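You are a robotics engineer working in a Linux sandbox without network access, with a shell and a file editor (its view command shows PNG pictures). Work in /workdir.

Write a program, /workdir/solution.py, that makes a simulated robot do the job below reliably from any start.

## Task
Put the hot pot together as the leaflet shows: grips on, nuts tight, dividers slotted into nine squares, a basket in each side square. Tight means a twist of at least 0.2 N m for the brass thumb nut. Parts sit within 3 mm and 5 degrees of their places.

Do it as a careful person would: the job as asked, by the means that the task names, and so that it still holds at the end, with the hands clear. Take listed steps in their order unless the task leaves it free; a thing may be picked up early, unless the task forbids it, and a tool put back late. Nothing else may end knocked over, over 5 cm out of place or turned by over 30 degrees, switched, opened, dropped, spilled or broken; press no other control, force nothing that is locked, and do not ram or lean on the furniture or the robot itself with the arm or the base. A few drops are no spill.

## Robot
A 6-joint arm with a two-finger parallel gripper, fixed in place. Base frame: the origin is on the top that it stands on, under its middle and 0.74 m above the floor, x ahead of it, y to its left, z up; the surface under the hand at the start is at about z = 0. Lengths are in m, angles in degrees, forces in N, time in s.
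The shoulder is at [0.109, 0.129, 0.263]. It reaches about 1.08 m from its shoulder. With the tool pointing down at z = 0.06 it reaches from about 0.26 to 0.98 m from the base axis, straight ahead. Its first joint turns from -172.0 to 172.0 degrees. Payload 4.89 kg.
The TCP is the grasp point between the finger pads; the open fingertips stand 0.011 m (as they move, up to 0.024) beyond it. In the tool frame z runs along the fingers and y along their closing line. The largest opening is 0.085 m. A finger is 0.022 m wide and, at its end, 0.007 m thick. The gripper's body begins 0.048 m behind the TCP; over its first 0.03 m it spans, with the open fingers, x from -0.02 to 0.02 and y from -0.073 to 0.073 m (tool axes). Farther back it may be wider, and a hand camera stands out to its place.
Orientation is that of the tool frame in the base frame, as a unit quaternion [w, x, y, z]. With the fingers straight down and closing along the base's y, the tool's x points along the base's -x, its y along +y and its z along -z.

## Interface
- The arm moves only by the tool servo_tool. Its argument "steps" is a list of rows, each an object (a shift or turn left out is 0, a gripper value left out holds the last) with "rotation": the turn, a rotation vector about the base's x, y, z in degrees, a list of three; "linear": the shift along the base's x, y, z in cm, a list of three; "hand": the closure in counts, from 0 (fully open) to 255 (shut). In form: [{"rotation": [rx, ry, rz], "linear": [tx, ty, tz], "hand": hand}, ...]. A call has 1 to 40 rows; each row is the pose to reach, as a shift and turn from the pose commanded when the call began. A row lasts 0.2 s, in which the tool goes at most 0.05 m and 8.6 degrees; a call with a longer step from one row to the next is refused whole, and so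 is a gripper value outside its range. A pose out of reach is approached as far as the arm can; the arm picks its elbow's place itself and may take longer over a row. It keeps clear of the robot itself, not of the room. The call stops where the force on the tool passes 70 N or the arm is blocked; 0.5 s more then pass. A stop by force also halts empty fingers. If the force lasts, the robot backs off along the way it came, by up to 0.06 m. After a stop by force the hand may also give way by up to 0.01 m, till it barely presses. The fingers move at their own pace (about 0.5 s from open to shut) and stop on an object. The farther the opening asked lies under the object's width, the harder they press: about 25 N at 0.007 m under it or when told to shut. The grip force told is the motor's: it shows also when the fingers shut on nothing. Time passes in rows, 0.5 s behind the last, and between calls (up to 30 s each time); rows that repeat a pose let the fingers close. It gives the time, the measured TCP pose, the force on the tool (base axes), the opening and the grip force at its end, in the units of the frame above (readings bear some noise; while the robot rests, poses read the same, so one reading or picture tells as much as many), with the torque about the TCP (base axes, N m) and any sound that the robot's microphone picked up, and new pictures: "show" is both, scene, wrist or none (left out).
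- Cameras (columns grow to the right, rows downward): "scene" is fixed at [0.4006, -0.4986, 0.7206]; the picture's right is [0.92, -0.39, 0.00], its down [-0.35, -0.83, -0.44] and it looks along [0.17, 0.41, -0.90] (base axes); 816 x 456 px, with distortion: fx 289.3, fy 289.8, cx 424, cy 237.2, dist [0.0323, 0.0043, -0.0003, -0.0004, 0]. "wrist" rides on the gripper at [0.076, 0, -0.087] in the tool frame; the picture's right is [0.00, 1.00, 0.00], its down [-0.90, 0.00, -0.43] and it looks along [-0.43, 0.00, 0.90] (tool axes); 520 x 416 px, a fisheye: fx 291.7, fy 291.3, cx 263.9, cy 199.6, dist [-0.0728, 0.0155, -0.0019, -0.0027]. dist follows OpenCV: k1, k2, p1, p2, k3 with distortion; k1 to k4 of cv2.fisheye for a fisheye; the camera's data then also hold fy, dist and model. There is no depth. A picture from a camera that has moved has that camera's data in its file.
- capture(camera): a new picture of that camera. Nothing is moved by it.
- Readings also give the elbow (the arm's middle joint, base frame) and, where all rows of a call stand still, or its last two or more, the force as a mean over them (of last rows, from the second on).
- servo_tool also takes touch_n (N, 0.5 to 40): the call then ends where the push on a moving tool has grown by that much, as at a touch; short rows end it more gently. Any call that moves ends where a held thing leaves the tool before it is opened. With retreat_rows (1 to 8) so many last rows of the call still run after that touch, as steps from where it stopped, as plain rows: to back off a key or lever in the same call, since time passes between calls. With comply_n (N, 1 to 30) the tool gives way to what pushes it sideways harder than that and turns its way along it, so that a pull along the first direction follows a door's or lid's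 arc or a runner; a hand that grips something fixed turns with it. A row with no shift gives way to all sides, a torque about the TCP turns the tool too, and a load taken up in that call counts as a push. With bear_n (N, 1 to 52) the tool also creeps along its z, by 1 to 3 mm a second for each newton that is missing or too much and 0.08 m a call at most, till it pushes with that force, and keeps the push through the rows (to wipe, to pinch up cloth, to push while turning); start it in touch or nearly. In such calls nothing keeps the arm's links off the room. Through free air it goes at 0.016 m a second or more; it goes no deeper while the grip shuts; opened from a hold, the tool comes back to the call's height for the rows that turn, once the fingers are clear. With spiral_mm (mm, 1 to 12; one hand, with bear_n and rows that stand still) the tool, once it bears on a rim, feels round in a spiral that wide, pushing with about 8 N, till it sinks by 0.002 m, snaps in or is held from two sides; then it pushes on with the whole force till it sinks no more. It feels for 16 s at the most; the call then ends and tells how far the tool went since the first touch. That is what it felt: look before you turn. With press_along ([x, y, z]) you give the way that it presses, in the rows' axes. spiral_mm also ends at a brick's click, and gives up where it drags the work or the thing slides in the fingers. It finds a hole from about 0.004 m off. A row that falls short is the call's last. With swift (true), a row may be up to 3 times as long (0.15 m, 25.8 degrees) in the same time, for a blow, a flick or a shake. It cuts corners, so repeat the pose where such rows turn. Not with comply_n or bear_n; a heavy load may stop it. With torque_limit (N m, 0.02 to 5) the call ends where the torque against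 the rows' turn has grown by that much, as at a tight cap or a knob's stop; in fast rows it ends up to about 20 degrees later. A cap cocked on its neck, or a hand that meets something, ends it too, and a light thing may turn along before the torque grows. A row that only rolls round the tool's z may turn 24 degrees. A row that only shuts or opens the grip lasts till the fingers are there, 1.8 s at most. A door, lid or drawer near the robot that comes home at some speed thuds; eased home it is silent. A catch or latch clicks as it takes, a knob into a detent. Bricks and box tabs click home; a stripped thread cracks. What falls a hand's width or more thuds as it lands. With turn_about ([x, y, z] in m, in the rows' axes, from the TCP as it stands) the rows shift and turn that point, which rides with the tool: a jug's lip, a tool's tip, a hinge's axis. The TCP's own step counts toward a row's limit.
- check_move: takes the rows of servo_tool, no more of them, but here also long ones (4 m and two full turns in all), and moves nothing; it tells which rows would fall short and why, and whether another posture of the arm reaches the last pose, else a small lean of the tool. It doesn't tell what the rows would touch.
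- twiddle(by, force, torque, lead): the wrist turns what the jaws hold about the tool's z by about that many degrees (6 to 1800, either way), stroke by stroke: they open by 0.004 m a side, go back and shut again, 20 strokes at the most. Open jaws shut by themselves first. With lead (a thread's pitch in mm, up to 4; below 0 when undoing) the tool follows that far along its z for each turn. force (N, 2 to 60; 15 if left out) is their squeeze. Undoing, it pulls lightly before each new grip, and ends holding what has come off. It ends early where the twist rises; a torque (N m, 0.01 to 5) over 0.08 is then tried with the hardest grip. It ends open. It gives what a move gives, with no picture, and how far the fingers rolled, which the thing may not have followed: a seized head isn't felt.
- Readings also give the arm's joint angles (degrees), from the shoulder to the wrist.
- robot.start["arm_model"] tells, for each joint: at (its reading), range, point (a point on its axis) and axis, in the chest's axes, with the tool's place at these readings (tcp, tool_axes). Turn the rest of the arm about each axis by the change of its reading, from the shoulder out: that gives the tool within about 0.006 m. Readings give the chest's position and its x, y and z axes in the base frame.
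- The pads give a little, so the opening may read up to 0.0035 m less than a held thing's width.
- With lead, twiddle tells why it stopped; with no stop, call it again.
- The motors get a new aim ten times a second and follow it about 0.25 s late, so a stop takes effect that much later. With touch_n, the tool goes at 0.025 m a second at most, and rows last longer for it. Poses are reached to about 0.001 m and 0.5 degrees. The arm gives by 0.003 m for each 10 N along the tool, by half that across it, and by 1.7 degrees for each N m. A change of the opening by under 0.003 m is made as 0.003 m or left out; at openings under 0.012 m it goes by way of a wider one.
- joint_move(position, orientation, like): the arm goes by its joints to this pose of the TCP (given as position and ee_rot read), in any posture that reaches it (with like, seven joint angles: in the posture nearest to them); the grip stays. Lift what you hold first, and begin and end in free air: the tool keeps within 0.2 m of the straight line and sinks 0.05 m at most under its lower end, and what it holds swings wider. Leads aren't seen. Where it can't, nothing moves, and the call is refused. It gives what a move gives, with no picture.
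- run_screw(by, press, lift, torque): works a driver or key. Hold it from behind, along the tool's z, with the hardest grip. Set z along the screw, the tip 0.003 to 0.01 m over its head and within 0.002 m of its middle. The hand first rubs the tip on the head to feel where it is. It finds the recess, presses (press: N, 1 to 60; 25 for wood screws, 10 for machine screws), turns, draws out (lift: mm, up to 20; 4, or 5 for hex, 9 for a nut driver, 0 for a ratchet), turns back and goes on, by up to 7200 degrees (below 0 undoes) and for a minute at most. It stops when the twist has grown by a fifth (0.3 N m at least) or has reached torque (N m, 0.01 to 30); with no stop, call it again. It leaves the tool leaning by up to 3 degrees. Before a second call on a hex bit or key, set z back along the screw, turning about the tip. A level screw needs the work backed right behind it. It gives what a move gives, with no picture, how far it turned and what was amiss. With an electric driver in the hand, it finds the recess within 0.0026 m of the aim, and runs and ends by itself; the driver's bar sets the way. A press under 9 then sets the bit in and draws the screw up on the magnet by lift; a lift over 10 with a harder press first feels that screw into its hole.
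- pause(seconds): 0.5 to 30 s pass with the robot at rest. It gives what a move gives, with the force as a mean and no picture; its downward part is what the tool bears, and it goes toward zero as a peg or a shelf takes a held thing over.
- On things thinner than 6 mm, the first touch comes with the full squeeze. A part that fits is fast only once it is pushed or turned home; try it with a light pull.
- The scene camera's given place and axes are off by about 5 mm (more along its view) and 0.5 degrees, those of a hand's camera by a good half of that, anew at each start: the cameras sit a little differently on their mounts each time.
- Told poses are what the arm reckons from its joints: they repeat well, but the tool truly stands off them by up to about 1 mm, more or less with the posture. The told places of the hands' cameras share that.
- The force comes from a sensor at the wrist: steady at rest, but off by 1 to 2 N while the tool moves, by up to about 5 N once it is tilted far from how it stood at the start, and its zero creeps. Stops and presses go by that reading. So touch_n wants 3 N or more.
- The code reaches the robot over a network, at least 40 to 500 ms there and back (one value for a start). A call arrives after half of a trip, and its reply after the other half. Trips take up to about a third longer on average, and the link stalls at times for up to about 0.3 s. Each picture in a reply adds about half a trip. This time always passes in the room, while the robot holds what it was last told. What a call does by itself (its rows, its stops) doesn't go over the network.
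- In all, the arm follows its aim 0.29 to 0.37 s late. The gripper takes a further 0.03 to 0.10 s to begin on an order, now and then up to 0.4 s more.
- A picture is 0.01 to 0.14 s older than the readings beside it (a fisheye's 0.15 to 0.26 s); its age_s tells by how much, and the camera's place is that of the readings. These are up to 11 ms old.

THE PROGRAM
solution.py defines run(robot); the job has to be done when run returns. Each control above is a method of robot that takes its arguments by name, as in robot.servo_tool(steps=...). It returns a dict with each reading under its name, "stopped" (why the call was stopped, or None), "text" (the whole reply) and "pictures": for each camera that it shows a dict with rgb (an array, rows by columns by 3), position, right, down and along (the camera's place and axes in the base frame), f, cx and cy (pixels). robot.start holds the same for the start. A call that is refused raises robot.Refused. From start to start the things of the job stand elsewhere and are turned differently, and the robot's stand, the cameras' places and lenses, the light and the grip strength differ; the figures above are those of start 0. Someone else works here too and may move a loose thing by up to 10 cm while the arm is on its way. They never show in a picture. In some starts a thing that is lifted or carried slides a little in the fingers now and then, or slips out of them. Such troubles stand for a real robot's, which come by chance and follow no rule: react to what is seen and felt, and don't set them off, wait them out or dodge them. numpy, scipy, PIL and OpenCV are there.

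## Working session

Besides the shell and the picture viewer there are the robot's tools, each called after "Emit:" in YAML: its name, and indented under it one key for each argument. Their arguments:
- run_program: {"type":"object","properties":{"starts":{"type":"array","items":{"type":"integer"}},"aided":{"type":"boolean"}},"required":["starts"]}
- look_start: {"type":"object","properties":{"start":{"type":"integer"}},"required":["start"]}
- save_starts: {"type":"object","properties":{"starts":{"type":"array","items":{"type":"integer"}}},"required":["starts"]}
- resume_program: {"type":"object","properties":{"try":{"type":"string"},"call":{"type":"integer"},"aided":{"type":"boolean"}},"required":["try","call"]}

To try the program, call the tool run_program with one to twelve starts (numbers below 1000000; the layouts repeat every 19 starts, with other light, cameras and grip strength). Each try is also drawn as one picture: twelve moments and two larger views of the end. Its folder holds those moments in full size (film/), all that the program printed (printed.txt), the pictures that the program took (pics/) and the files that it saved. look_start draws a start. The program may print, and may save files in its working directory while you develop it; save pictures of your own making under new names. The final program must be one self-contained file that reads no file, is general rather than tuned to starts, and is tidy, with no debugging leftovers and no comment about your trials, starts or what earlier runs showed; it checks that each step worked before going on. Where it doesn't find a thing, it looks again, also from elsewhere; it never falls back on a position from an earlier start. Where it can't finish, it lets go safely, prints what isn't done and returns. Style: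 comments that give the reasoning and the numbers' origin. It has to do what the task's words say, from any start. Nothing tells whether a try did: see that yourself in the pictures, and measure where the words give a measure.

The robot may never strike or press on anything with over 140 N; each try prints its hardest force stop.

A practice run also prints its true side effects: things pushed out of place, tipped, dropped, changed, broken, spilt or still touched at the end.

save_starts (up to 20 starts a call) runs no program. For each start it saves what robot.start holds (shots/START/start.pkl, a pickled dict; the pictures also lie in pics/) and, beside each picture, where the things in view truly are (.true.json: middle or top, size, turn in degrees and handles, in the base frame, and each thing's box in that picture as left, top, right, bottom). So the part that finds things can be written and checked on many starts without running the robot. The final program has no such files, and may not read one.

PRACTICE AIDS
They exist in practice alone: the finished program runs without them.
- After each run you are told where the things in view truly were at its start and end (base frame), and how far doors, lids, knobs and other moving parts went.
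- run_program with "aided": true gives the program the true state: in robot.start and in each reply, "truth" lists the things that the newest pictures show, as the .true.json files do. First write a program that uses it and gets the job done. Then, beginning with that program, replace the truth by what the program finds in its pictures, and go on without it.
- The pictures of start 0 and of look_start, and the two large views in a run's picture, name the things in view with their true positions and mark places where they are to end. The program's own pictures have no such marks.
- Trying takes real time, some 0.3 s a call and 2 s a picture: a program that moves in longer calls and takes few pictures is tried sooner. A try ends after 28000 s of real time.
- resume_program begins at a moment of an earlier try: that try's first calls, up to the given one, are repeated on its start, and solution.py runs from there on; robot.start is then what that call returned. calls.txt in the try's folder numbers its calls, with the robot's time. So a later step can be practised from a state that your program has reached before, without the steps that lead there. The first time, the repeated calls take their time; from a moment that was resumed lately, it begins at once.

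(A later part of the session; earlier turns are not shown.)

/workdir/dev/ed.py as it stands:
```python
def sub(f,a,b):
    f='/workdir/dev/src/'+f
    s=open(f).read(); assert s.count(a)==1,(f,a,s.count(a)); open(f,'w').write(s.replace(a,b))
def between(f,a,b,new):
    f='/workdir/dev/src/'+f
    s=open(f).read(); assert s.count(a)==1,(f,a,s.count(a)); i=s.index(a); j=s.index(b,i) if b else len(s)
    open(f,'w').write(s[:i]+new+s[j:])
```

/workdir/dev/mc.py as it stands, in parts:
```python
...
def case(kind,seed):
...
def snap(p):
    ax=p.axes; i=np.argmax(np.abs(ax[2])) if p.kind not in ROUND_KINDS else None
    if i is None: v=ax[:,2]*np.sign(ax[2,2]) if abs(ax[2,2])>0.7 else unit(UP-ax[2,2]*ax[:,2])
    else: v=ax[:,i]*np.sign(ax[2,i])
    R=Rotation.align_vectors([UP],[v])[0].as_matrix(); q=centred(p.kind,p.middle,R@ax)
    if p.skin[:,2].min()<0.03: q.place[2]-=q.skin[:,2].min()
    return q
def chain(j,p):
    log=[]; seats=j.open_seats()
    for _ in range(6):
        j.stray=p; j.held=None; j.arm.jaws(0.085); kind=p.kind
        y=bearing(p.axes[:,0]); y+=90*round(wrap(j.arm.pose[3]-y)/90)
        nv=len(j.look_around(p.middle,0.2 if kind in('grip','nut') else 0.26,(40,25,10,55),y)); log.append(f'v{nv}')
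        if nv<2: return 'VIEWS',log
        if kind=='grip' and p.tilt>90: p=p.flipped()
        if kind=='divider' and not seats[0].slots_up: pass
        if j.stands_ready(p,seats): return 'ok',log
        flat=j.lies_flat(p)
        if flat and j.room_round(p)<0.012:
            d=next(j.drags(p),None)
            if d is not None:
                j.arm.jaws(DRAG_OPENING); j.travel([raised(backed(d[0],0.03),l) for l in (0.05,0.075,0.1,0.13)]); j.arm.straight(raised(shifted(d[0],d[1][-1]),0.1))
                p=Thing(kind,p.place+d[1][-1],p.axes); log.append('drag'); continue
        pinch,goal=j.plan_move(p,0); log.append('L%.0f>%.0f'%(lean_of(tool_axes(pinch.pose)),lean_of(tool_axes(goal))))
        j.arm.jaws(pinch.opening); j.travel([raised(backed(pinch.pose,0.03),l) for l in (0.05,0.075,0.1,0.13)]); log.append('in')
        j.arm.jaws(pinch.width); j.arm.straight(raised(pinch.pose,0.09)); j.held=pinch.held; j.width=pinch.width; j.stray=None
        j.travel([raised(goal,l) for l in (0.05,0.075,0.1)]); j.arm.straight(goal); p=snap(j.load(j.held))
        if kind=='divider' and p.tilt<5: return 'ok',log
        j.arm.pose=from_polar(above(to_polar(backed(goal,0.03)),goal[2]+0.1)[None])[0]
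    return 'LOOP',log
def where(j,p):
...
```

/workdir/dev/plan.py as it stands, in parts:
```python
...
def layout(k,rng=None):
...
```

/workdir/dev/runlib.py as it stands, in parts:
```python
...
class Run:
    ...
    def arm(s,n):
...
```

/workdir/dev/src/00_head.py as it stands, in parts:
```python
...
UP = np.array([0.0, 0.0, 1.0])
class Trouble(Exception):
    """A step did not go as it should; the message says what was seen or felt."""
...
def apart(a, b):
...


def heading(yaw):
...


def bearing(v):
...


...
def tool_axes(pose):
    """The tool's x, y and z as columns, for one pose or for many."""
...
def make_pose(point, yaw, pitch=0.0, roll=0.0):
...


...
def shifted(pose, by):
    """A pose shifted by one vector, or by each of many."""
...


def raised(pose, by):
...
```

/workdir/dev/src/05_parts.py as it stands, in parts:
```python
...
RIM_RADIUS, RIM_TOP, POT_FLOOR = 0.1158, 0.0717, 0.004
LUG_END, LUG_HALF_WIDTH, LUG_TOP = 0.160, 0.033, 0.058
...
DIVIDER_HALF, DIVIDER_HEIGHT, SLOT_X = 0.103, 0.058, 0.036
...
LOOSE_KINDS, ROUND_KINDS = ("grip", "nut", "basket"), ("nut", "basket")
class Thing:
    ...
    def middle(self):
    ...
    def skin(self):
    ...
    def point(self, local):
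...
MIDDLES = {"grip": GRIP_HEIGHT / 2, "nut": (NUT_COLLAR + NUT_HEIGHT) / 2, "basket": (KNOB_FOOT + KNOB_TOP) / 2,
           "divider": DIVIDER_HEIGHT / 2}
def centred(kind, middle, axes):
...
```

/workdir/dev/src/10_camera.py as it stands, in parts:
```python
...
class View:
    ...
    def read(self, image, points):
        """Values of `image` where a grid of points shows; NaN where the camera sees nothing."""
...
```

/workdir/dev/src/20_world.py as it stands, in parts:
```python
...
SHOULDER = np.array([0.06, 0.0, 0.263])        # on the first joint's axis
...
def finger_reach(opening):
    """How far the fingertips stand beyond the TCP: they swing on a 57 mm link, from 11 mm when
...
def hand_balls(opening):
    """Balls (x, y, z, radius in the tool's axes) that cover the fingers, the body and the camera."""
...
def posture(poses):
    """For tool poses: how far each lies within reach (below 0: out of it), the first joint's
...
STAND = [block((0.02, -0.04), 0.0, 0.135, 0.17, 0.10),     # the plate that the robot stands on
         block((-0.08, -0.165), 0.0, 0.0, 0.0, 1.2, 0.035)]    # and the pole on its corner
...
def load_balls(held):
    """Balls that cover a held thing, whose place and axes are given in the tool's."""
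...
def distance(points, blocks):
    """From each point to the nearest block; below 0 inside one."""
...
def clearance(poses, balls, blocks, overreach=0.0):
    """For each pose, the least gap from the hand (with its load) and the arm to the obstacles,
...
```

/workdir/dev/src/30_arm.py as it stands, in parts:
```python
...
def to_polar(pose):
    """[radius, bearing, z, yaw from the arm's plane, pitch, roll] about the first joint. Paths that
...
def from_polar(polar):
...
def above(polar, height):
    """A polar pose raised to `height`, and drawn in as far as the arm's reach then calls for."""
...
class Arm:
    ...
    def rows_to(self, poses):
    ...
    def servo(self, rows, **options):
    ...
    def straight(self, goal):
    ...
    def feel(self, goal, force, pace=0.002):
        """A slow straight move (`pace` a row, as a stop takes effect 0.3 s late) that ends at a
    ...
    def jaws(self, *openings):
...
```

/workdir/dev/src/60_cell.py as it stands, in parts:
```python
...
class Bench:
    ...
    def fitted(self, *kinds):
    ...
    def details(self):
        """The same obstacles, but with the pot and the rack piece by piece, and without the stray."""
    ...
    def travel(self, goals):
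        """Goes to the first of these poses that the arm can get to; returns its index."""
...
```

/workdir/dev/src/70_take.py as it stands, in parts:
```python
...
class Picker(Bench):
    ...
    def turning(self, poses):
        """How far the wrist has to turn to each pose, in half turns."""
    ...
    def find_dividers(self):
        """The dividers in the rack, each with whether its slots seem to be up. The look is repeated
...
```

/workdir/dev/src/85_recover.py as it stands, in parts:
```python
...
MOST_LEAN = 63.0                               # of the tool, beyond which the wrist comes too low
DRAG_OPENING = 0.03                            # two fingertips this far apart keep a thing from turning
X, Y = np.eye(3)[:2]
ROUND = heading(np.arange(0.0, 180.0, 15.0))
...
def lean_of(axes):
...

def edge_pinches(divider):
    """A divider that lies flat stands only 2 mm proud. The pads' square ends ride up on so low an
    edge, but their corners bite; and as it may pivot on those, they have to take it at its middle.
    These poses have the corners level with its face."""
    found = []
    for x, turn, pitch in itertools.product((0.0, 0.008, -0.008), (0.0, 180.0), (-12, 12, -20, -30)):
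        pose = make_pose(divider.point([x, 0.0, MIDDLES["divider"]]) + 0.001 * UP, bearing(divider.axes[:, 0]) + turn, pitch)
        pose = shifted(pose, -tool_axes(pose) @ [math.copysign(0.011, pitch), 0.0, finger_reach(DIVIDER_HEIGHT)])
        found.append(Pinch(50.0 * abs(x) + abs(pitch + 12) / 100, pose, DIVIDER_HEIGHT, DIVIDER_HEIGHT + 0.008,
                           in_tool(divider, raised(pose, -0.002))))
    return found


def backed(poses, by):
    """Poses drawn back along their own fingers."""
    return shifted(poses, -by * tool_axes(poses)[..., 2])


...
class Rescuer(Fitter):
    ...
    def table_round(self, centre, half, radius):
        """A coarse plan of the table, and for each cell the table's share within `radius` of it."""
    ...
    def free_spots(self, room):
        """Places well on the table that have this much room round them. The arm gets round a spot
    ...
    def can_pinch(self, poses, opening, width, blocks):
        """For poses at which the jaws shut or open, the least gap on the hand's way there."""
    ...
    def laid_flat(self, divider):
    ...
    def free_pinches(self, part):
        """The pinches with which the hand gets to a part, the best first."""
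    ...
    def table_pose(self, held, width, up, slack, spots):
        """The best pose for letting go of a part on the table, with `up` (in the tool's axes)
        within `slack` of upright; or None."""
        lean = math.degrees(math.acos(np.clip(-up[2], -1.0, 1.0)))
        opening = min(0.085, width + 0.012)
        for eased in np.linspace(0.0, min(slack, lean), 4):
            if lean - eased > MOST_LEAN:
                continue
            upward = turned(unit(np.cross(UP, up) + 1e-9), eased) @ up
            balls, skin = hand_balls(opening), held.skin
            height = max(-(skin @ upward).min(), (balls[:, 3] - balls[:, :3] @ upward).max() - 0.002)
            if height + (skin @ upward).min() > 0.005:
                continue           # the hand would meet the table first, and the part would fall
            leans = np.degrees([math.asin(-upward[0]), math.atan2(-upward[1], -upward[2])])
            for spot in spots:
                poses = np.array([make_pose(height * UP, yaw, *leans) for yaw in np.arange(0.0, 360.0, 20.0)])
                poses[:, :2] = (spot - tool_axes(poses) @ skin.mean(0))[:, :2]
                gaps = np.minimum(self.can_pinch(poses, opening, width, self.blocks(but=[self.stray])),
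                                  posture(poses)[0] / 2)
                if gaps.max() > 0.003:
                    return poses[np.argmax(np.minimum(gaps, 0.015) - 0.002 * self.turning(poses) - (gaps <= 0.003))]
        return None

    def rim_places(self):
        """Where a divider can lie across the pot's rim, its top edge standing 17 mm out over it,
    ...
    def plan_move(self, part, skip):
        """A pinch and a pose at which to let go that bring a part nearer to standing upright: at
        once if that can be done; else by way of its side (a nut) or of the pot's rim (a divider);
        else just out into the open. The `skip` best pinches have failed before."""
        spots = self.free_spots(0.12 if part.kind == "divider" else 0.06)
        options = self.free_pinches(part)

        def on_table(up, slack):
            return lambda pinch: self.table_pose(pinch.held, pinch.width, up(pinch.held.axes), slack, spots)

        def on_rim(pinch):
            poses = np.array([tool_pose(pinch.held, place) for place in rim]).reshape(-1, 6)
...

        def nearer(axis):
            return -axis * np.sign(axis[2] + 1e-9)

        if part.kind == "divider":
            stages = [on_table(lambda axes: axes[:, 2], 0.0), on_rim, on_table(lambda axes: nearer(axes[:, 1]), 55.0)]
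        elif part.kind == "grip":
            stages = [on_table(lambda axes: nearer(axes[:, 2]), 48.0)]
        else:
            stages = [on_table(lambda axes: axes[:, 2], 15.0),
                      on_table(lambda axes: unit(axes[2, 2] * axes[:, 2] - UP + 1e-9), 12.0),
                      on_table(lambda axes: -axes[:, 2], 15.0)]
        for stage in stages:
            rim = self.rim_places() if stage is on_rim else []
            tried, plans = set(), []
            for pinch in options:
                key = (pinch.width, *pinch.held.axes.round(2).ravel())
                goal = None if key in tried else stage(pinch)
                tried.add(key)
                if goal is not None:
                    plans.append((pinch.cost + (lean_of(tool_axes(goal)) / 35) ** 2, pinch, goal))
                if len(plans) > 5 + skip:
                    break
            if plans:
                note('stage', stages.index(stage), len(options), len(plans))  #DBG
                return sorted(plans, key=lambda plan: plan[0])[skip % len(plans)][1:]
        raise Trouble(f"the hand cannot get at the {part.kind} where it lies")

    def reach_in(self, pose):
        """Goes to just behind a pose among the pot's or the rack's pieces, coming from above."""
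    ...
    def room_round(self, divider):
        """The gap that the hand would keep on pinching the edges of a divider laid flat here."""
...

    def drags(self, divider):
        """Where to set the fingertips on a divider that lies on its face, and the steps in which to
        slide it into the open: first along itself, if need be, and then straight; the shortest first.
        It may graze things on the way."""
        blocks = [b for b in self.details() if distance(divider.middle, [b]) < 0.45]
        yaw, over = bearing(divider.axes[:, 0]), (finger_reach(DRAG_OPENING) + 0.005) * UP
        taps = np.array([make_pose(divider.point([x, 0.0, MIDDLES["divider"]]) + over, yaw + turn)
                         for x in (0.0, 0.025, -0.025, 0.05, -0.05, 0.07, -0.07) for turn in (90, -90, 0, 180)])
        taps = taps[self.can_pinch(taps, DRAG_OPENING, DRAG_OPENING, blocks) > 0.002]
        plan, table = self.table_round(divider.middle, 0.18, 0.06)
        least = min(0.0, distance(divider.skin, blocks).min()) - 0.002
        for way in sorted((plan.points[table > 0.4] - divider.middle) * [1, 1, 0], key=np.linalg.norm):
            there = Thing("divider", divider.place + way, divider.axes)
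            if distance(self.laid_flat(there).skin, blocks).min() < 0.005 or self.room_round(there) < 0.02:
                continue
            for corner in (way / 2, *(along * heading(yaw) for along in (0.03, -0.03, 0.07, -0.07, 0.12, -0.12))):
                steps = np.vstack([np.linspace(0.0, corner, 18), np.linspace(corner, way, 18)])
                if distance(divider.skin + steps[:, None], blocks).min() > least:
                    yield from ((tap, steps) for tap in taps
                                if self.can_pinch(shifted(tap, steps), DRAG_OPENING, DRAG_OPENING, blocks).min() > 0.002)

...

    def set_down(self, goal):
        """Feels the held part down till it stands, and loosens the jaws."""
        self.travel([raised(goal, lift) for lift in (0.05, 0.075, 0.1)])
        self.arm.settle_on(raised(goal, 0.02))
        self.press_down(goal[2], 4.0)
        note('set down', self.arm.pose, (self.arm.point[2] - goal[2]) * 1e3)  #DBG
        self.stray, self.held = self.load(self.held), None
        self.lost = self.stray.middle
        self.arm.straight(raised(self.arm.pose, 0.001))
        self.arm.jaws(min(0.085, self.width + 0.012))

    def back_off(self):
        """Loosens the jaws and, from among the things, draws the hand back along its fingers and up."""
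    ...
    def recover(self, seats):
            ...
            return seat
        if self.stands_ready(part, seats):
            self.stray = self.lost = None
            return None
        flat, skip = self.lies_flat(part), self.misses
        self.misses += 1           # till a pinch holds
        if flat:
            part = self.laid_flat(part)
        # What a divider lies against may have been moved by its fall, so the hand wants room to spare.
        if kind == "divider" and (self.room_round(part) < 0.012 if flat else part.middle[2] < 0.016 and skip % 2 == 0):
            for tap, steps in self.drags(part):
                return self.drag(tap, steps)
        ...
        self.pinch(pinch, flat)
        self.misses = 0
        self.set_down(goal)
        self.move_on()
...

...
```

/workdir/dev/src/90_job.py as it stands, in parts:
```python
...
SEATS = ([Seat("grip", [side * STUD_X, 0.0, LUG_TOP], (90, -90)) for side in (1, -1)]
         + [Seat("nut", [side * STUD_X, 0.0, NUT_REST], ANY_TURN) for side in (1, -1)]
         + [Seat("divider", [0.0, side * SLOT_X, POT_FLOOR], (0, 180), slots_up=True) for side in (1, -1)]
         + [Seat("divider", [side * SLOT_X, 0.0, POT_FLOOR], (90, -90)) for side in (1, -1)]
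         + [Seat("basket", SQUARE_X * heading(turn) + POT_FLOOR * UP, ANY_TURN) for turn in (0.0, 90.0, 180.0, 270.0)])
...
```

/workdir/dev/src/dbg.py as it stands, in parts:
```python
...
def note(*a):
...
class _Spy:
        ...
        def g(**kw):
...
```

```bash
cd /workdir/dev; python3 - <<'E'
from ed import *
f='85_recover.py'
sub(f,'''DRAG_OPENING = 0.03                            # two fingertips this far apart keep a thing from turning
''','')
sub(f,'''def edge_pinches(divider):''','''def corner_at(point, yaw, pitch, opening):
    """The pose that has the lowest part of the fingertips, which are 22 mm wide, at a point."""
    pose = make_pose(point, yaw, pitch)
    return shifted(pose, -tool_axes(pose) @ [0.011 * np.sign(pitch), 0.0, finger_reach(opening)])


def edge_pinches(divider):''')
sub(f,'''        pose = make_pose(divider.point([x, 0.0, MIDDLES["divider"]]) + 0.001 * UP, bearing(divider.axes[:, 0]) + turn, pitch)
        pose = shifted(pose, -tool_axes(pose) @ [math.copysign(0.011, pitch), 0.0, finger_reach(DIVIDER_HEIGHT)])
''','''        point = divider.point([x, 0.0, MIDDLES["divider"]]) + 0.001 * UP
        pose = corner_at(point, bearing(divider.axes[:, 0]) + turn, pitch, DIVIDER_HEIGHT)
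''')
sub(f,'''def backed(poses, by):''','''def taps(part):
    """An opening, and poses just over a part from which fingertips set so can press on it. Two that
    stand apart keep a divider from turning."""
    yaw = bearing(part.axes[:, 0])
    if part.kind == "divider":
        return 0.03, [corner_at(part.point([x, 0.0, MIDDLES["divider"]]) + 0.005 * UP, yaw + turn, 0.0, 0.03)
                      for x in (0.0, 0.025, -0.025, 0.05, -0.05, 0.07, -0.07) for turn in (90, -90, 0, 180)]
    top = part.skin[part.skin[:, 2] > part.skin[:, 2].max() - 0.003].mean(0)
    return 0.0, [corner_at(top + 0.006 * UP, yaw + turn, pitch, 0.0) for pitch in (0, -25, -45) for turn in range(0, 360, 30)]


def backed(poses, by):''')
sub(f,'''        """A pinch and a pose at which to let go that bring a part nearer to standing upright: at
        once if that can be done; else by way of its side (a nut) or of the pot's rim (a divider);
        else just out into the open. The `skip` best pinches have failed before."""''',
'''        """A pinch and a pose at which to let go that bring a part nearer to standing upright: at
        once if that can be done; else by way of its side (a nut) or of the pot's rim (a divider);
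        else just out into the open; or None. The `skip` best pinches have failed before."""''')
sub(f,'''        def nearer(axis):
            return -axis * np.sign(axis[2] + 1e-9)
''','''        def nearer(axis):
            return -axis * np.sign(axis[2] + 1e-9)

        def gets_there(pinch, goal):
            over, carrying = raised(backed(pinch.pose, 0.03), 0.1), np.vstack([hand_balls(pinch.width), load_balls(pinch.held)])
            return (self.way(self.arm.pose, over, hand_balls(pinch.opening)) is not None
                    and self.way(raised(pinch.pose, 0.09), raised(goal, 0.075), carrying) is not None)
''')
sub(f,'''                if goal is not None:
                    plans.append''','''                if goal is not None and gets_there(pinch, goal):
                    plans.append''')
sub(f,'''        raise Trouble(f"the hand cannot get at the {part.kind} where it lies")

    def reach_in''','''        return None

    def reach_in''')
between(f,'    def drags(self, divider):','    def set_down(','''    def in_the_open(self, part, blocks):
        """Whether a part that lies here leaves the hand room to spare."""
        if part.kind == "divider":
            return distance(self.laid_flat(part).skin, blocks).min() > 0.005 and self.room_round(part) > 0.02
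        standing = [b for b in blocks if b[5] > part.skin[:, 2].min() + 0.003]
        column = part.middle * [1, 1, 0] + np.outer([0.01, LUG_TOP], UP)
        return distance(column, standing + STAND).min() > 0.055 and 0.35 < apart(part.middle, SHOULDER) < 0.9

    def drags(self, part):
        """Ways to slide a part into the open, the shortest first, as (opening, pose, shifts): first
        along itself, if need be, and then straight. It may graze things on the way."""
        blocks = [b for b in self.details() if distance(part.middle, [b]) < 0.45]
        opening, poses = taps(part)
        poses = np.array(poses)[self.can_pinch(np.array(poses), opening, opening, blocks) > 0.002]
        plan, table = self.table_round(part.middle, 0.18, 0.06)
        ground = (table > 0.4) | (np.linalg.norm(plan.points - self.pot.place, axis=-1) < RIM_RADIUS / 2)
        least, lengthwise = min(0.0, distance(part.skin, blocks).min()) - 0.002, heading(bearing(part.axes[:, 0]))
        for way in sorted((plan.points[ground] - part.middle) * [1, 1, 0], key=np.linalg.norm):
            if np.linalg.norm(way) < 0.025 or not self.in_the_open(Thing(part.kind, part.place + way, part.axes), blocks):
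                continue
            for corner in (way / 2, *np.outer([0.03, -0.03, 0.07, -0.07, 0.12, -0.12], lengthwise)):
                shifts = np.vstack([np.linspace(0.0, corner, 18), np.linspace(corner, way, 18)])
                if distance(part.skin + shifts[:, None], blocks).min() > least:
                    yield from ((opening, pose, shifts) for pose in poses
                                if self.can_pinch(shifted(pose, shifts), opening, opening, blocks).min() > 0.002)

    def drag(self, part):
        """Slides a part under the pads, which hold better on it than it does on the table; tells
        whether there was a way to do that."""
        for opening, pose, shifts in itertools.islice(self.drags(part), 6):
            self.arm.jaws(opening)
            with contextlib.suppress(NoWay):
                self.reach_in(pose)
                self.arm.feel(raised(pose, -0.01), 4.0)
                self.stray.place += shifts[-1]
                self.arm.servo(self.arm.rows_to(shifted(self.arm.pose, shifts)), bear_n=10.0, press_along=[0, 0, -1])
                note('dragged', shifts[17] * 1e3, shifts[-1] * 1e3, self.arm.pose, self.arm.reading['ft_force'])  #DBG
                self.arm.straight(raised(self.arm.pose, 0.005))
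                self.back_off()
                return True
        return False

''')
between(f,'''        # What a divider lies against''','''        self.misses = 0
        self.set_down''','''        if not (self.racked or self.fitted("divider")) and self.rack and apart(part.middle, self.rack.place) < 0.3:
            self.find_dividers()
        # What a divider lies against may have been moved by its fall, so the hand wants room to spare.
        cramped = kind == "divider" and (self.room_round(part) < 0.012 if flat else part.middle[2] < 0.016 and skip % 2 == 0)
        if (cramped or (skip == 2 and not flat)) and self.drag(part):
            return None
        plan = self.plan_move(part, skip)
        if not plan:
            if self.drag(part):
                return None
            raise Trouble(f"the hand cannot get at the {kind} where it lies")
        pinch, goal = plan
        self.pinch(pinch, flat)
''')
s=open('/workdir/dev/mc.py').read()
a=s.index('        if flat and j.room_round'); b=s.index("        j.arm.jaws(pinch.opening)")
s=s[:a]+'''        def drag():
            for o,pose,sh in itertools.islice(j.drags(p),6):
                with contextlib.suppress(NoWay):
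                    j.arm.jaws(o); j.travel([raised(backed(pose,0.03),l) for l in (0.05,0.075,0.1,0.13)]); j.arm.pose=from_polar(above(to_polar(backed(shifted(pose,sh[-1]),0.03)),pose[2]+0.1)[None])[0]
                    log.append('drag'); return Thing(kind,p.place+sh[-1],p.axes)
        if flat and j.room_round(p)<0.012 and (q:=drag()): p=q; continue
        plan=j.plan_move(p,0)
        if not plan:
            if q:=drag(): p=q; continue
            return 'NOPLAN',log
        pinch,goal=plan; log.append('L%.0f>%.0f'%(lean_of(tool_axes(pinch.pose)),lean_of(tool_axes(goal))))
'''+s[b:]
open('/workdir/dev/mc.py','w').write(s)
E
export OMP_NUM_THREADS=1 OPENBLAS_NUM_THREADS=1; (timeout 570 python3 mc.py nut 0 114 > /tmp/m1.txt 2>&1 & timeout 570 python3 mc.py basket 0 114 > /tmp/m2.txt 2>&1; wait); cat /tmp/m1.txt /tmp/m2.txt
```

```text
nut 5 0 tilt 90 z 13 pot 154 leaf 221 rack 462 stand 284 R 0.47 b -39 part 103 NOPLAN v4
nut 21 3 tilt 90 z 13 pot 174 leaf 225 rack 496 stand 467 R 0.70 b -72 part 119 NOPLAN v4
nut 24 4 tilt 180 z 5 pot 131 leaf 273 rack 489 stand 409 R 0.64 b -73 part 163 NOPLAN v4
nut 26 4 tilt 90 z 17 pot 88 leaf 158 rack 427 stand 412 R 0.64 b -62 part 246 LOOP v4 drag v4 L0>0 in v4 L0>0 in v4 L0>0 in v4 L0>0 in v4 L0>0 in
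nut 29 4 tilt 180 z 5 pot 172 leaf 134 rack 507 stand 497 R 0.73 b -63 part 173 LOOP v4 L30>52 in v4 L0>0 in v4 L0>0 in v4 L0>0 in v4 L0>0 in v4 L45>40 in
nut 32 5 tilt 180 z 5 pot 172 leaf 262 rack 498 stand 493 R 0.67 b -32 part 41 NOPLAN v4
nut 36 6 tilt 180 z 5 pot 158 leaf 240 rack 182 stand 208 R 0.44 b -62 part 238 NOPLAN v4
nut good 107 303
basket 51 8 tilt 90 z 31 pot 72 leaf 249 rack 380 stand 420 R 0.56 b -23 part 200 NOPLAN v4
basket good 113 218
```

```bash
cd /workdir/dev; cat > /tmp/a.py <<'E'
import sys; sys.argv=['x']
exec(open('/workdir/dev/mc.py').read())
for seed in (26,29):
    j,p,k=case('nut',seed)
    pm=j.plan_move
    def spy(part,skip):
        o=j.free_pinches(part); sp=j.free_spots(0.06)
        up=[q for q in o if np.degrees(np.arccos(-q.held.axes[2,2]))<78]
        print(seed,where(j,part),part.middle.round(3),'axis',part.axes[:,2].round(2),len(o),len(up),[s[:2].round(2).tolist() for s in sp[:3]])
        return pm(part,skip)
    j.plan_move=spy; chain(j,p)
for seed in (21,24,32):
    j,p,k=case('nut',seed); j.stray=p
    blocks=[b for b in j.details() if distance(p.middle,[b])<0.45]
    o,P=taps(p); g=j.can_pinch(np.array(P),o,o,blocks); print(seed,(g>0.002).sum(),g.max(),distance(p.skin,blocks).min(),len(list(itertools.islice(j.drags(p),3))))
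E
python3 /tmp/a.py
```

```text
26 tilt 90 z 17 pot 88 leaf 158 rack 427 stand 412 R 0.64 b -62 part 246 [ 0.362 -0.567  0.017] axis [ 0.89 -0.45  0.  ] 0 0 [[0.44, -0.34], [0.6, -0.04], [0.44, -0.64]]
26 tilt 90 z 17 pot 44 leaf 178 rack 389 stand 368 R 0.60 b -62 part 283 [ 0.342 -0.527  0.017] axis [ 0.89 -0.45  0.  ] 128 20 [[0.44, -0.34], [0.6, -0.04], [0.44, -0.64]]
26 tilt 90 z 12 pot 201 leaf 77 rack 208 stand 316 R 0.51 b -42 part 410 [ 0.443 -0.342  0.012] axis [0.17 0.98 0.  ] 164 62 [[0.6, -0.04], [0.44, -0.34], [0.44, -0.64]]
26 tilt 90 z 12 pot 538 leaf 131 rack 236 stand 450 R 0.55 b -5 part 701 [ 0.605 -0.044  0.012] axis [0.94 0.34 0.  ] 193 15 [[0.6, -0.04], [0.44, -0.34], [0.44, -0.64]]
26 tilt 90 z 12 pot 533 leaf 127 rack 232 stand 448 R 0.54 b -5 part 696 [ 0.603 -0.048  0.012] axis [ 0.17 -0.98  0.  ] 203 14 [[0.6, -0.04], [0.44, -0.34], [0.44, -0.64]]
26 tilt 90 z 12 pot 533 leaf 129 rack 230 stand 444 R 0.54 b -5 part 698 [ 0.599 -0.046  0.012] axis [-0.94 -0.34  0.  ] 193 40 [[0.6, -0.04], [0.44, -0.34], [0.44, -0.64]]
29 tilt 180 z 5 pot 172 leaf 134 rack 507 stand 497 R 0.73 b -63 part 173 [ 0.39  -0.648  0.005] axis [ 0. -0. -1.] 55 0 [[0.44, -0.34], [0.6, -0.04], [0.44, -0.64]]
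29 tilt 90 z 12 pot 533 leaf 127 rack 231 stand 446 R 0.54 b -5 part 696 [ 0.601 -0.048  0.012] axis [-0.17 -0.98 -0.  ] 179 18 [[0.6, -0.04], [0.44, -0.34], [0.44, -0.64]]
29 tilt 90 z 12 pot 537 leaf 130 rack 235 stand 450 R 0.55 b -5 part 700 [ 0.605 -0.045  0.012] axis [1. 0. 0.] 201 10 [[0.6, -0.04], [0.44, -0.34], [0.44, -0.64]]
29 tilt 90 z 12 pot 533 leaf 127 rack 231 stand 446 R 0.54 b -5 part 696 [ 0.601 -0.048  0.012] axis [-0.17 -0.98  0.  ] 179 18 [[0.6, -0.04], [0.44, -0.34], [0.44, -0.64]]
29 tilt 90 z 12 pot 533 leaf 129 rack 230 stand 444 R 0.54 b -5 part 698 [ 0.599 -0.046  0.012] axis [-0.94 -0.34  0.  ] 193 40 [[0.6, -0.04], [0.44, -0.34], [0.44, -0.64]]
29 tilt 90 z 12 pot 538 leaf 133 rack 233 stand 446 R 0.54 b -4 part 702 [ 0.601 -0.042  0.012] axis [-0.17  0.98  0.  ] 212 114 [[0.6, -0.04], [0.44, -0.34], [0.44, -0.64]]
21 0 -0.00014908310192227395 0.030263318612267817 0
24 0 -0.00019394285379872693 0.002555039929692161 0
32 0 0.0017223128754932301 0.0013976932672422476 0/tmp/a.py:8: RuntimeWarning: invalid value encountered in arccos
  up=[q for q in o if np.degrees(np.arccos(-q.held.axes[2,2]))<78]
```

```bash
cd /workdir/dev; python3 - <<'E'
from ed import *
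f='85_recover.py'
between(f,'def corner_at(','def edge_pinches','''def corner_at(point, opening, yaw, pitch=0.0, roll=0.0):
    """The pose that has the lowest part of the fingertips (22 mm by 7 mm each) at a point."""
    pose = make_pose(point, yaw, pitch, roll)
    axes = tool_axes(pose)
    return shifted(pose, -axes @ [*(-np.sign(axes[2, :2].round(3)) * [0.011, opening / 2 + 0.007]), finger_reach(opening)])


''')
sub(f,'corner_at(point, bearing(divider.axes[:, 0]) + turn, pitch, DIVIDER_HEIGHT)','corner_at(point, DIVIDER_HEIGHT, bearing(divider.axes[:, 0]) + turn, pitch)')
sub(f,'+ 0.005 * UP, yaw + turn, 0.0, 0.03)','+ 0.005 * UP, 0.03, yaw + turn)')
sub(f,'''    return 0.0, [corner_at(top + 0.006 * UP, yaw + turn, pitch, 0.0) for pitch in (0, -25, -45) for turn in range(0, 360, 30)]
''','''    leans = ((0, 0), (-20, 0), (20, 0), (0, 20), (0, -20), (-40, 0), (0, 40), (0, -40))
    return 0.0, [corner_at(top + 0.006 * UP, 0.0, yaw + turn, *lean) for lean in leans for turn in range(0, 360, 20)]
''')
E
cat > /tmp/a.py <<'E'
import sys; sys.argv=['x']
exec(open('/workdir/dev/mc.py').read())
print(corner_at(np.zeros(3),0.058,0,-12),corner_at(np.zeros(3),0.058,0,12),corner_at(np.zeros(3),0,0,0,20))
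j,p,k=case('nut',26); p=centred('nut',np.array([0.443,-0.342,0.0125]),Rotation.from_euler('ZYX',[170,0,90],degrees=True).as_matrix()); j.stray=p; print(p.axes[:,2])
sp=j.free_spots(0.06)
for q in j.free_pinches(p):
    if np.degrees(np.arccos(np.clip(-q.held.axes[2,2],-1,1)))<78.5:
        t=time.time(); g=j.table_pose(q.held,q.width,q.held.axes[:,2],15.0,sp)
        print('%.1f'%q.cost,q.width,q.pose[3:].round(0),(q.held.point([0,0,.009])*1e3).round(0),q.held.axes[:,2].round(2),None if g is None else g.round(2),'%.2f'%(time.time()-t))
for seed in (21,24,32):
    j,p,k=case('nut',seed); j.stray=p
    blocks=[b for b in j.details() if distance(p.middle,[b])<0.45]
    o,P=taps(p); g=j.can_pinch(np.array(P),o,o,blocks); print(seed,(g>0.002).sum(),g.max(),distance(p.skin,blocks).min(),len(list(itertools.islice(j.drags(p),3))))
E
python3 /tmp/a.py | cut -c1-170 | awk 'NR<32 || /^[23][0-9] /'
```

```text
[ -0.0068   0.       0.0207   0.     -12.       0.    ] [ 0.0068  0.      0.0207  0.     12.      0.    ] [ 0.      0.0016  0.0249  0.      0.     20.    ]
[0.1736 0.9848 0.    ]
0.2 0.025 [ 80. -15.  -0.] [ 0.  0. 16.] [-0.97  0.   -0.26] None 0.00
0.2 0.025 [-100.   15.    0.] [-0.  0. 16.] [ 0.97  0.   -0.26] None 0.03
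0.7 0.025 [ 80. -30.  -0.] [ 0.  0. 16.] [-0.87  0.   -0.5 ] None 0.03
1.2 0.025 [ 80. -15.  -0.] [ 7.  0. 16.] [-0.97  0.   -0.26] None 0.00
1.2 0.025 [ 80. -15.  -0.] [-7.  0. 16.] [-0.97  0.   -0.26] None 0.00
1.2 0.025 [-100.   15.    0.] [ 7.  0. 16.] [ 0.97  0.   -0.26] None 0.00
1.4 0.025 [ 80. -15.  -0.] [ 0.  0. 19.] [-0.97  0.   -0.26] None 0.00
1.4 0.025 [-100.   15.    0.] [-0.  0. 19.] [ 0.97  0.   -0.26] None 0.03
1.4 0.025 [ 76. -14.  16.] [-7. -0. 16.] [-0.97  0.   -0.26] None 0.00
1.4 0.025 [ 84. -14. -16.] [-7.  0. 16.] [-0.97 -0.   -0.26] None 0.00
1.4 0.025 [-104.   14.  -16.] [ 7. -0. 16.] [ 0.97  0.   -0.26] None 0.00
1.4 0.025 [-96.  14.  16.] [ 7.  0. 16.] [ 0.97 -0.   -0.26] None 0.00
1.6 0.025 [ 76. -14.  16.] [ 0. -0. 19.] [-0.97  0.   -0.26] None 0.00
1.6 0.025 [ 84. -14. -16.] [ 0.  0. 19.] [-0.97 -0.   -0.26] None 0.00
1.6 0.025 [-104.   14.  -16.] [-0. -0. 19.] [ 0.97  0.   -0.26] None 0.03
1.6 0.025 [-96.  14.  16.] [-0.  0. 19.] [ 0.97 -0.   -0.26] None 0.03
1.8 0.025 [ 80. -30.  -0.] [-7.  0. 16.] [-0.87  0.   -0.5 ] None 0.00
1.9 0.025 [ 80. -30.  -0.] [ 0.  0. 19.] [-0.87  0.   -0.5 ] None 0.03
2.0 0.025 [ 72. -29.  17.] [-7. -0. 16.] [-0.87  0.   -0.5 ] None 0.00
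2.2 0.025 [-100.   15.    0.] [-7.  0. 16.] [ 0.97  0.   -0.26] None 0.06
2.4 0.025 [ 80. -15.  -0.] [ 7.  0. 19.] [-0.97  0.   -0.26] None 0.00
2.4 0.025 [ 80. -15.  -0.] [-7.  0. 19.] [-0.97  0.   -0.26] None 0.00
2.4 0.025 [-100.   15.    0.] [ 7.  0. 19.] [ 0.97  0.   -0.26] None 0.00
2.5 0.025 [ 88. -29. -17.] [-7. -0. 16.] [-0.87  0.   -0.5 ] None 0.00
2.6 0.025 [ 80. -15.  -0.] [ 0.  0. 22.] [-0.97  0.   -0.26] None 0.00
2.6 0.025 [-100.   15.    0.] [-0.  0. 22.] [ 0.97  0.   -0.26] None 0.04
2.6 0.025 [ 76. -14.  16.] [-7. -0. 19.] [-0.97  0.   -0.26] None 0.00
2.6 0.025 [ 84. -14. -16.] [-7.  0. 19.] [-0.97 -0.   -0.26] None 0.00
2.6 0.025 [-104.   14.  -16.] [ 7. -0. 19.] [ 0.97  0.   -0.26] None 0.00
21 2 0.004174394820075981 0.030263318612267817 0
24 6 0.0038249059571848877 0.002555039929692161 3
32 2 0.00229658397159472 0.0013976932672422476 3
```

```bash
cd /workdir/dev; python3 - <<'E'
from ed import *
f='85_recover.py'
sub(f,'''                goal = None if key in tried else stage(pinch)
                tried.add(key)
                if goal is not None and gets_there(pinch, goal):
''','''                goal = None if key in tried else stage(pinch)
                if goal is None:
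                    continue
                tried.add(key)
                if gets_there(pinch, goal):
''')
sub(f,'''        """The best pose for letting go of a part on the table, with `up` (in the tool's axes)
        within `slack` of upright; or None."""
        lean = math.degrees(math.acos(np.clip(-up[2], -1.0, 1.0)))
        opening = min(0.085, width + 0.012)
''','''        """The best pose for letting go of a part on the table, with `up` (in the tool's axes)
        within `slack` of upright; or None. A nut or basket that is laid on its side has to leave
        room for the hand to lean in from its top."""
        lean = math.degrees(math.acos(np.clip(-up[2], -1.0, 1.0)))
        opening, blocks = min(0.085, width + 0.012), self.blocks(but=[self.stray])
''')
sub(f,'''                gaps = np.minimum(self.can_pinch(poses, opening, width, self.blocks(but=[self.stray])),
                                  posture(poses)[0] / 2)
''','''                gaps = np.minimum(self.can_pinch(poses, opening, width, blocks), posture(poses)[0] / 2)
                if held.kind in ROUND_KINDS and abs(up @ held.axes[:, 2]) < 0.5:
                    tops = bearing(tool_axes(poses) @ held.axes[:, 2])
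                    next_poses = np.array([make_pose(spot + 0.03 * UP, yaw, -45.0) for yaw in tops])
                    gaps = np.minimum(gaps, clearance(next_poses, balls, blocks))
''')
E
export OMP_NUM_THREADS=1 OPENBLAS_NUM_THREADS=1; (timeout 570 python3 mc.py nut 0 200 > /tmp/m1.txt 2>&1 & (timeout 280 python3 mc.py grip 0 114; timeout 290 python3 mc.py divider 0 60) > /tmp/m2.txt 2>&1; wait); cat /tmp/m1.txt /tmp/m2.txt
```

```text
nut 5 0 tilt 90 z 13 pot 154 leaf 221 rack 462 stand 284 R 0.47 b -39 part 103 NOPLAN v4
nut 21 3 tilt 90 z 13 pot 174 leaf 225 rack 496 stand 467 R 0.70 b -72 part 119 NOPLAN v4
nut 36 6 tilt 180 z 5 pot 158 leaf 240 rack 182 stand 208 R 0.44 b -62 part 238 NOPLAN v4
nut 129 2 tilt 0 z 9 pot 132 leaf 274 rack 500 stand 476 R 0.64 b -29 part 151 NOPLAN v4
nut 156 7 tilt 0 z 9 pot 459 leaf 39 rack 728 stand 669 R 0.82 b 103 part 330 NOPLAN v2
nut 184 11 tilt 180 z 5 pot 129 leaf 83 rack 270 stand 464 R 0.56 b -6 part 314 NOPLAN v4
nut 197 13 tilt 90 z 13 pot 154 leaf 364 rack 388 stand 294 R 0.51 b -79 part 200 NOPLAN v4
nut good 193 549
grip 0 0 tilt 90 z 14 pot 229 leaf 400 rack 432 stand 303 R 0.41 b -16 part 115 LOOP v4 L0>42 in v4 L0>42 in v4 L0>42 in v4 L0>42 in v4 L0>42 in v4 L0>42 in
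grip 4 0 tilt 90 z 18 pot 148 leaf 163 rack 463 stand 317 R 0.52 b -43 part 103 LOOP v4 L15>42 in v4 L0>42 in v4 L0>42 in v4 L0>42 in v4 L0>42 in v4 L0>42 in
grip 16 2 tilt 90 z 14 pot 228 leaf 171 rack 528 stand 581 R 0.73 b -22 part 57 LOOP v4 L15>42 in v4 L0>42 in v4 L0>42 in v4 L0>42 in v4 L0>42 in v4 L0>42 in
grip 17 2 tilt 90 z 14 pot 231 leaf 318 rack 612 stand 546 R 0.73 b -34 part 75 LOOP v4 L0>42 in v4 L0>42 in v4 L0>42 in v4 L0>42 in v4 L0>42 in v4 L0>42 in
grip 20 3 tilt 90 z 14 pot 328 leaf 111 rack 649 stand 642 R 0.87 b -67 part 82 LOOP v4 L0>42 in v4 L0>42 in v4 L0>42 in v4 L0>42 in v4 L0>42 in v4 L0>42 in
grip 21 3 tilt 90 z 18 pot 89 leaf 266 rack 333 stand 290 R 0.52 b -73 part 139 NOPLAN v4
grip 23 3 tilt 90 z 14 pot 222 leaf 186 rack 547 stand 527 R 0.76 b -70 part 86 LOOP v4 L0>42 in v4 L0>42 in v4 L0>42 in v4 L0>42 in v4 L0>42 in v4 L0>42 in
grip 24 4 tilt 90 z 18 pot 59 leaf 152 rack 337 stand 341 R 0.57 b -57 part 226 LOOP v4 L15>27 in v4 L0>42 in v4 L0>42 in v4 L0>42 in v4 L0>42 in v4 L0>42 in
grip 25 4 tilt 90 z 14 pot 394 leaf 388 rack 756 stand 677 R 0.90 b -79 part 60 LOOP v4 L0>42 in v4 L0>42 in v4 L0>42 in v4 L0>42 in v4 L0>42 in v4 L0>42 in
grip 32 5 tilt 90 z 18 pot 52 leaf 232 rack 378 stand 412 R 0.56 b -26 part 157 LOOP v4 L15>42 in v4 L0>42 in v4 L0>42 in v4 L0>42 in v4 L0>42 in v4 L0>42 in
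grip 36 6 tilt 90 z 14 pot 172 leaf 330 rack 424 stand 399 R 0.62 b -80 part 93 LOOP v4 L0>42 in v4 L0>42 in v4 L0>42 in v4 L0>42 in v4 L0>42 in v4 L0>42 in
grip 39 6 tilt 90 z 14 pot 228 leaf 236 rack 545 stand 552 R 0.78 b -76 part 103 LOOP v4 L0>42 in v4 L0>42 in v4 L0>42 in v4 L0>42 in v4 L0>42 in v4 L0>42 in
grip 40 6 tilt 90 z 14 pot 314 leaf 427 rack 562 stand 504 R 0.71 b -90 part 85 LOOP v4 L0>42 in v4 L0>42 in v4 L0>42 in v4 L0>42 in v4 L0>42 in v4 L0>42 in
grip 41 6 tilt 90 z 14 pot 294 leaf 323 rack 592 stand 574 R 0.79 b -83 part 125 LOOP v4 L0>42 in v4 L0>42 in v4 L0>42 in v4 L0>42 in v4 L0>42 in v4 L0>42 in
grip 45 7 tilt 90 z 14 pot 242 leaf 78 rack 555 stand 605 R 0.74 b 87 part 70 LOOP v4 L0>42 in v4 L0>42 in v4 L0>42 in v4 L0>42 in v4 L0>42 in v4 L0>42 in
grip 47 7 tilt 90 z 18 pot 66 leaf 175 rack 378 stand 463 R 0.61 b 76 part 185 LOOP v4 L0>42 in v4 L0>42 in v4 L0>42 in v4 L0>42 in v4 L0>42 in v4 L0>42 in
grip 55 9 tilt 90 z 18 pot 65 leaf 124 rack 395 stand 440 R 0.56 b -17 part 170 LOOP v4 L0>42 in v4 L0>42 in v4 L0>42 in v4 L0>42 in v4 L0>42 in v4 L0>42 in
grip 62 10 tilt 90 z 18 pot 59 leaf 179 rack 350 stand 469 R 0.59 b -16 part 171 LOOP v4 drag v4 L0>42 in v4 L0>42 in v4 L0>42 in v4 L0>42 in v4 L0>42 in
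grip 65 10 tilt 90 z 14 pot 241 leaf 104 rack 526 stand 642 R 0.77 b -17 part 92 LOOP v4 L0>42 in v4 L0>42 in v4 L0>42 in v4 L0>42 in v4 L0>42 in v4 L0>42 in
grip 66 11 tilt 90 z 14 pot 197 leaf 307 rack 460 stand 476 R 0.65 b -33 part 42 LOOP v4 L0>42 in v4 L0>42 in v4 L0>42 in v4 L0>42 in v4 L0>42 in v4 L0>42 in
grip 72 12 tilt 90 z 14 pot 482 leaf 251 rack 765 stand 711 R 0.94 b -71 part 51 LOOP v4 L15>42 in v4 L0>42 in v4 L0>42 in v4 L0>42 in v4 L0>42 in v4 L0>42 in
grip 74 12 tilt 90 z 14 pot 394 leaf 118 rack 659 stand 636 R 0.87 b -64 part 109 LOOP v4 L0>42 in v4 L0>42 in v4 L0>42 in v4 L0>42 in v4 L0>42 in v4 L0>42 in
grip 75 12 tilt 90 z 14 pot 305 leaf 96 rack 572 stand 548 R 0.78 b -63 part 65 LOOP v4 L0>42 in v4 L0>42 in v4 L0>42 in v4 L0>42 in v4 L0>42 in v4 L0>42 in
grip 78 13 tilt 90 z 14 pot 177 leaf 356 rack 474 stand 386 R 0.61 b -80 part 110 LOOP v4 L15>42 in v4 L0>42 in v4 L0>42 in v4 L0>42 in v4 L0>42 in v4 L0>42 in
grip 80 13 tilt 90 z 14 pot 444 leaf 468 rack 780 stand 696 R 0.91 b -84 part 176 LOOP v4 L15>42 in v4 L0>42 in v4 L0>42 in v4 L0>42 in v4 L0>42 in v4 L0>42 in
grip 81 13 tilt 90 z 18 pot 74 leaf 140 rack 389 stand 373 R 0.60 b -58 part 173 LOOP v4 drag v4 L0>42 in v4 L0>42 in v4 L0>42 in v4 L0>42 in v4 L0>42 in
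grip 83 13 tilt 90 z 14 pot 351 leaf 190 rack 693 stand 669 R 0.90 b -63 part 82 LOOP v4 L0>42 in v4 L0>42 in v4 L0>42 in v4 L0>42 in v4 L0>42 in v4 L0>42 in
grip 84 14 tilt 90 z 14 pot 260 leaf 298 rack 562 stand 196 R 0.32 b 26 part 91 LOOP v4 L0>42 in v4 L0>42 in v4 L0>42 in v4 L0>42 in v4 L0>42 in v4 L0>42 in
grip 86 14 tilt 90 z 14 pot 187 leaf 164 rack 533 stand 308 R 0.41 b 10 part 53 LOOP v4 L15>42 in v4 L0>42 in v4 L0>42 in v4 L0>42 in v4 L0>42 in v4 L0>42 in
grip 88 14 tilt 90 z 14 pot 293 leaf 227 rack 633 stand 214 R 0.31 b 3 part 119 LOOP v4 L0>42 in v4 L0>42 in v4 L0>42 in v4 L0>42 in v4 L0>42 in v4 L0>42 in
grip 90 15 tilt 90 z 14 pot 171 leaf 143 rack 518 stand 448 R 0.68 b -64 part 152 LOOP v4 L0>42 in v4 L0>42 in v4 L0>42 in v4 L0>42 in v4 L0>42 in v4 L0>42 in
grip 95 15 tilt 90 z 14 pot 231 leaf 67 rack 566 stand 519 R 0.75 b -60 part 182 LOOP v4 L0>42 in v4 L0>42 in v4 L0>42 in v4 L0>42 in v4 L0>42 in v4 L0>42 in
grip 97 16 tilt 90 z 14 pot 351 leaf 142 rack 665 stand 268 R 0.42 b 38 part 86 LOOP v4 L0>42 in v4 L0>42 in v4 L0>42 in v4 L0>42 in v4 L0>42 in v4 L0>42 in
grip 101 16 tilt 90 z 14 pot 343 leaf 59 rack 611 stand 364 R 0.52 b 39 part 64 LOOP v4 L0>42 in v4 L0>42 in v4 L0>42 in v4 L0>42 in v4 L0>42 in v4 L0>42 in
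grip 102 17 tilt 90 z 14 pot 202 leaf 129 rack 521 stand 484 R 0.71 b -63 part 91 LOOP v4 L15>42 in v4 L0>42 in v4 L0>42 in v4 L0>42 in v4 L0>42 in v4 L0>42 in
grip 107 17 tilt 90 z 18 pot 18 leaf 204 rack 332 stand 272 R 0.50 b -60 part 194 LOOP v4 L0>42 in v4 L0>42 in v4 L0>42 in v4 L0>42 in v4 L0>42 in v4 L0>42 in
grip 108 18 tilt 180 z 7 pot 160 leaf 110 rack 484 stand 472 R 0.70 b -64 part 74 NOPLAN v4
grip 110 18 tilt 90 z 14 pot 211 leaf 141 rack 535 stand 507 R 0.74 b -68 part 65 LOOP v4 L15>42 in v4 L0>42 in v4 L0>42 in v4 L0>42 in v4 L0>42 in v4 L0>42 in
grip good 76 171
divider 1 0 tilt 90 z 0 pot 155 leaf 103 rack 240 stand 584 R 0.76 b -31 part 307 NOPLAN v4
divider 2 0 tilt 90 z 10 pot 454 leaf 397 rack 139 stand 854 R 0.96 b -10 part 439 NOPLAN v4
divider 6 1 tilt 90 z 10 pot 194 leaf 293 rack 178 stand 196 R 0.43 b -66 part 269 LOOP v4 L0>0 in v4 L12>12 in v4 L12>12 in v4 L12>12 in v4 L12>12 in v4 L12>12 in
divider 7 1 tilt 90 z 0 pot 206 leaf 261 rack 144 stand 185 R 0.41 b -60 part 311 LOOP v4 L12>12 in v4 L12>12 in v4 L12>12 in v4 L12>12 in v4 L12>12 in v4 L12>12 in
divider 8 1 tilt 90 z 0 pot 151 leaf 232 rack 194 stand 241 R 0.47 b -60 part 287 LOOP v4 drag v4 L12>12 in v4 L12>12 in v4 L12>12 in v4 L12>12 in v4 L12>12 in
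divider 9 1 tilt 90 z 0 pot 450 leaf 145 rack 185 stand 262 R 0.37 b -17 part 605 LOOP v4 L12>12 in v4 L12>12 in v4 L12>12 in v4 L12>12 in v4 L12>12 in v4 L12>12 in
divider 10 1 tilt 90 z 0 pot 221 leaf 250 rack 125 stand 177 R 0.40 b -58 part 333 LOOP v4 drag v4 L12>12 in v4 L12>12 in v4 L12>12 in v4 L12>12 in v4 L12>12 in
divider 11 1 tilt 90 z 0 pot 197 leaf 252 rack 150 stand 195 R 0.42 b -60 part 310 LOOP v4 L12>12 in v4 L12>12 in v4 L12>12 in v4 L12>12 in v4 L12>12 in v4 L12>12 in
```

```bash
cd /workdir/dev; python3 - <<'E'
s=open('/workdir/dev/mc.py').read()
s=s.replace("ax=p.axes; i=np.argmax(np.abs(ax[2])) if","ax=p.axes; i=np.argmax(np.abs(ax[2])*([1,1,2] if p.kind=='grip' else 1)) if")
open('/workdir/dev/mc.py','w').write(s)
E
cat > /tmp/a.py <<'E'
import sys; ks=[int(a) for a in sys.argv[1:]]; sys.argv=['x']
exec(open('/workdir/dev/mc.py').read())
for k in ks:
    j=layout(k); j.filled=list(SEATS[:5]); j.parts=[p for p in j.parts if p.kind=='basket']; j.racked=j.racked[:2]; out_=[]; t=time.time()
    for turn in (90,105,75,120,60,-90,-105,-75,-120,-60):
        out = heading(j.pot.yaw + turn); r=''
        for side in (1,-1):
            axes = np.column_stack([side * np.cross(UP, out), side * UP, out])
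            d = Thing("divider", j.pot.place + 0.075 * out + (RIM_TOP + 0.001) * UP, axes)
            if side>0:
                o=[q for q in j.free_pinches(d) if q.held.axes[2,2]<-0.7]; r+='%d'%len(o)
            e=edge_pinches(d); P=np.array([raised(q.pose,-0.002) for q in e]); g=j.can_pinch(P,0.066,0.058,j.details())
            if side>0: r+='/%d'%(g>0.0005).sum()
        out_.append(f'{turn}:{r}')
    print(k,*out_,round(time.time()-t))
E
export OMP_NUM_THREADS=1 OPENBLAS_NUM_THREADS=1; python3 /tmp/a.py 0 1 2 3 4 5 6 7 8 9 > /tmp/m1.txt & python3 /tmp/a.py 10 11 12 13 14 15 16 17 18 > /tmp/m2.txt; wait; cat /tmp/m1.txt /tmp/m2.txt
```

```text
0 90:44/24 105:59/24 75:41/24 120:58/24 60:85/12 -90:0/24 -105:0/24 -75:0/24 -120:24/24 -60:0/24 7
1 90:0/24 105:2/12 75:0/24 120:14/23 60:0/24 -90:0/24 -105:0/24 -75:0/24 -120:0/24 -60:0/12 7
2 90:122/24 105:122/24 75:116/12 120:122/24 60:96/24 -90:18/12 -105:5/24 -75:78/12 -120:7/24 -60:84/24 7
3 90:0/12 105:18/20 75:0/24 120:52/24 60:0/24 -90:0/24 -105:0/24 -75:0/15 -120:0/24 -60:6/12 7
4 90:0/12 105:0/21 75:0/24 120:51/24 60:0/24 -90:0/24 -105:0/24 -75:0/12 -120:0/24 -60:16/12 7
5 90:68/24 105:24/24 75:80/24 120:6/24 60:29/24 -90:19/24 -105:47/24 -75:5/24 -120:95/24 -60:0/24 8
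6 90:27/12 105:63/24 75:3/12 120:91/24 60:0/24 -90:0/12 -105:0/24 -75:15/12 -120:0/24 -60:26/24 7
7 90:0/24 105:28/24 75:0/24 120:51/24 60:0/24 -90:81/24 -105:61/24 -75:111/21 -120:22/24 -60:122/12 7
8 90:40/24 105:14/24 75:62/24 120:0/24 60:92/24 -90:9/24 -105:7/24 -75:4/24 -120:28/24 -60:0/24 7
9 90:122/12 105:122/24 75:110/12 120:122/24 60:67/24 -90:0/24 -105:0/24 -75:0/12 -120:0/24 -60:15/20 8
10 90:14/24 105:0/24 75:34/24 120:25/24 60:80/24 -90:0/24 -105:0/24 -75:0/24 -120:46/24 -60:0/24 8
11 90:0/24 105:0/24 75:28/24 120:18/24 60:67/24 -90:0/24 -105:3/24 -75:0/24 -120:32/24 -60:0/24 7
12 90:6/24 105:0/24 75:34/24 120:0/24 60:51/24 -90:8/24 -105:6/24 -75:6/24 -120:20/24 -60:0/24 8
13 90:14/24 105:0/24 75:51/24 120:0/24 60:65/24 -90:0/24 -105:1/24 -75:0/24 -120:17/24 -60:0/24 7
14 90:43/24 105:56/24 75:50/23 120:76/24 60:94/12 -90:0/24 -105:0/24 -75:0/24 -120:0/24 -60:0/24 8
15 90:0/12 105:18/15 75:0/24 120:43/24 60:0/24 -90:0/24 -105:0/24 -75:0/21 -120:0/24 -60:10/12 7
16 90:0/24 105:20/24 75:0/24 120:76/24 60:0/24 -90:42/24 -105:9/24 -75:59/24 -120:9/24 -60:45/20 8
17 90:0/12 105:18/24 75:0/24 120:40/24 60:0/24 -90:0/24 -105:0/24 -75:0/12 -120:0/24 -60:33/12 7
18 90:0/12 105:0/12 75:0/24 120:9/24 60:0/24 -90:0/24 -105:0/24 -75:0/22 -120:0/24 -60:3/12 7
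```

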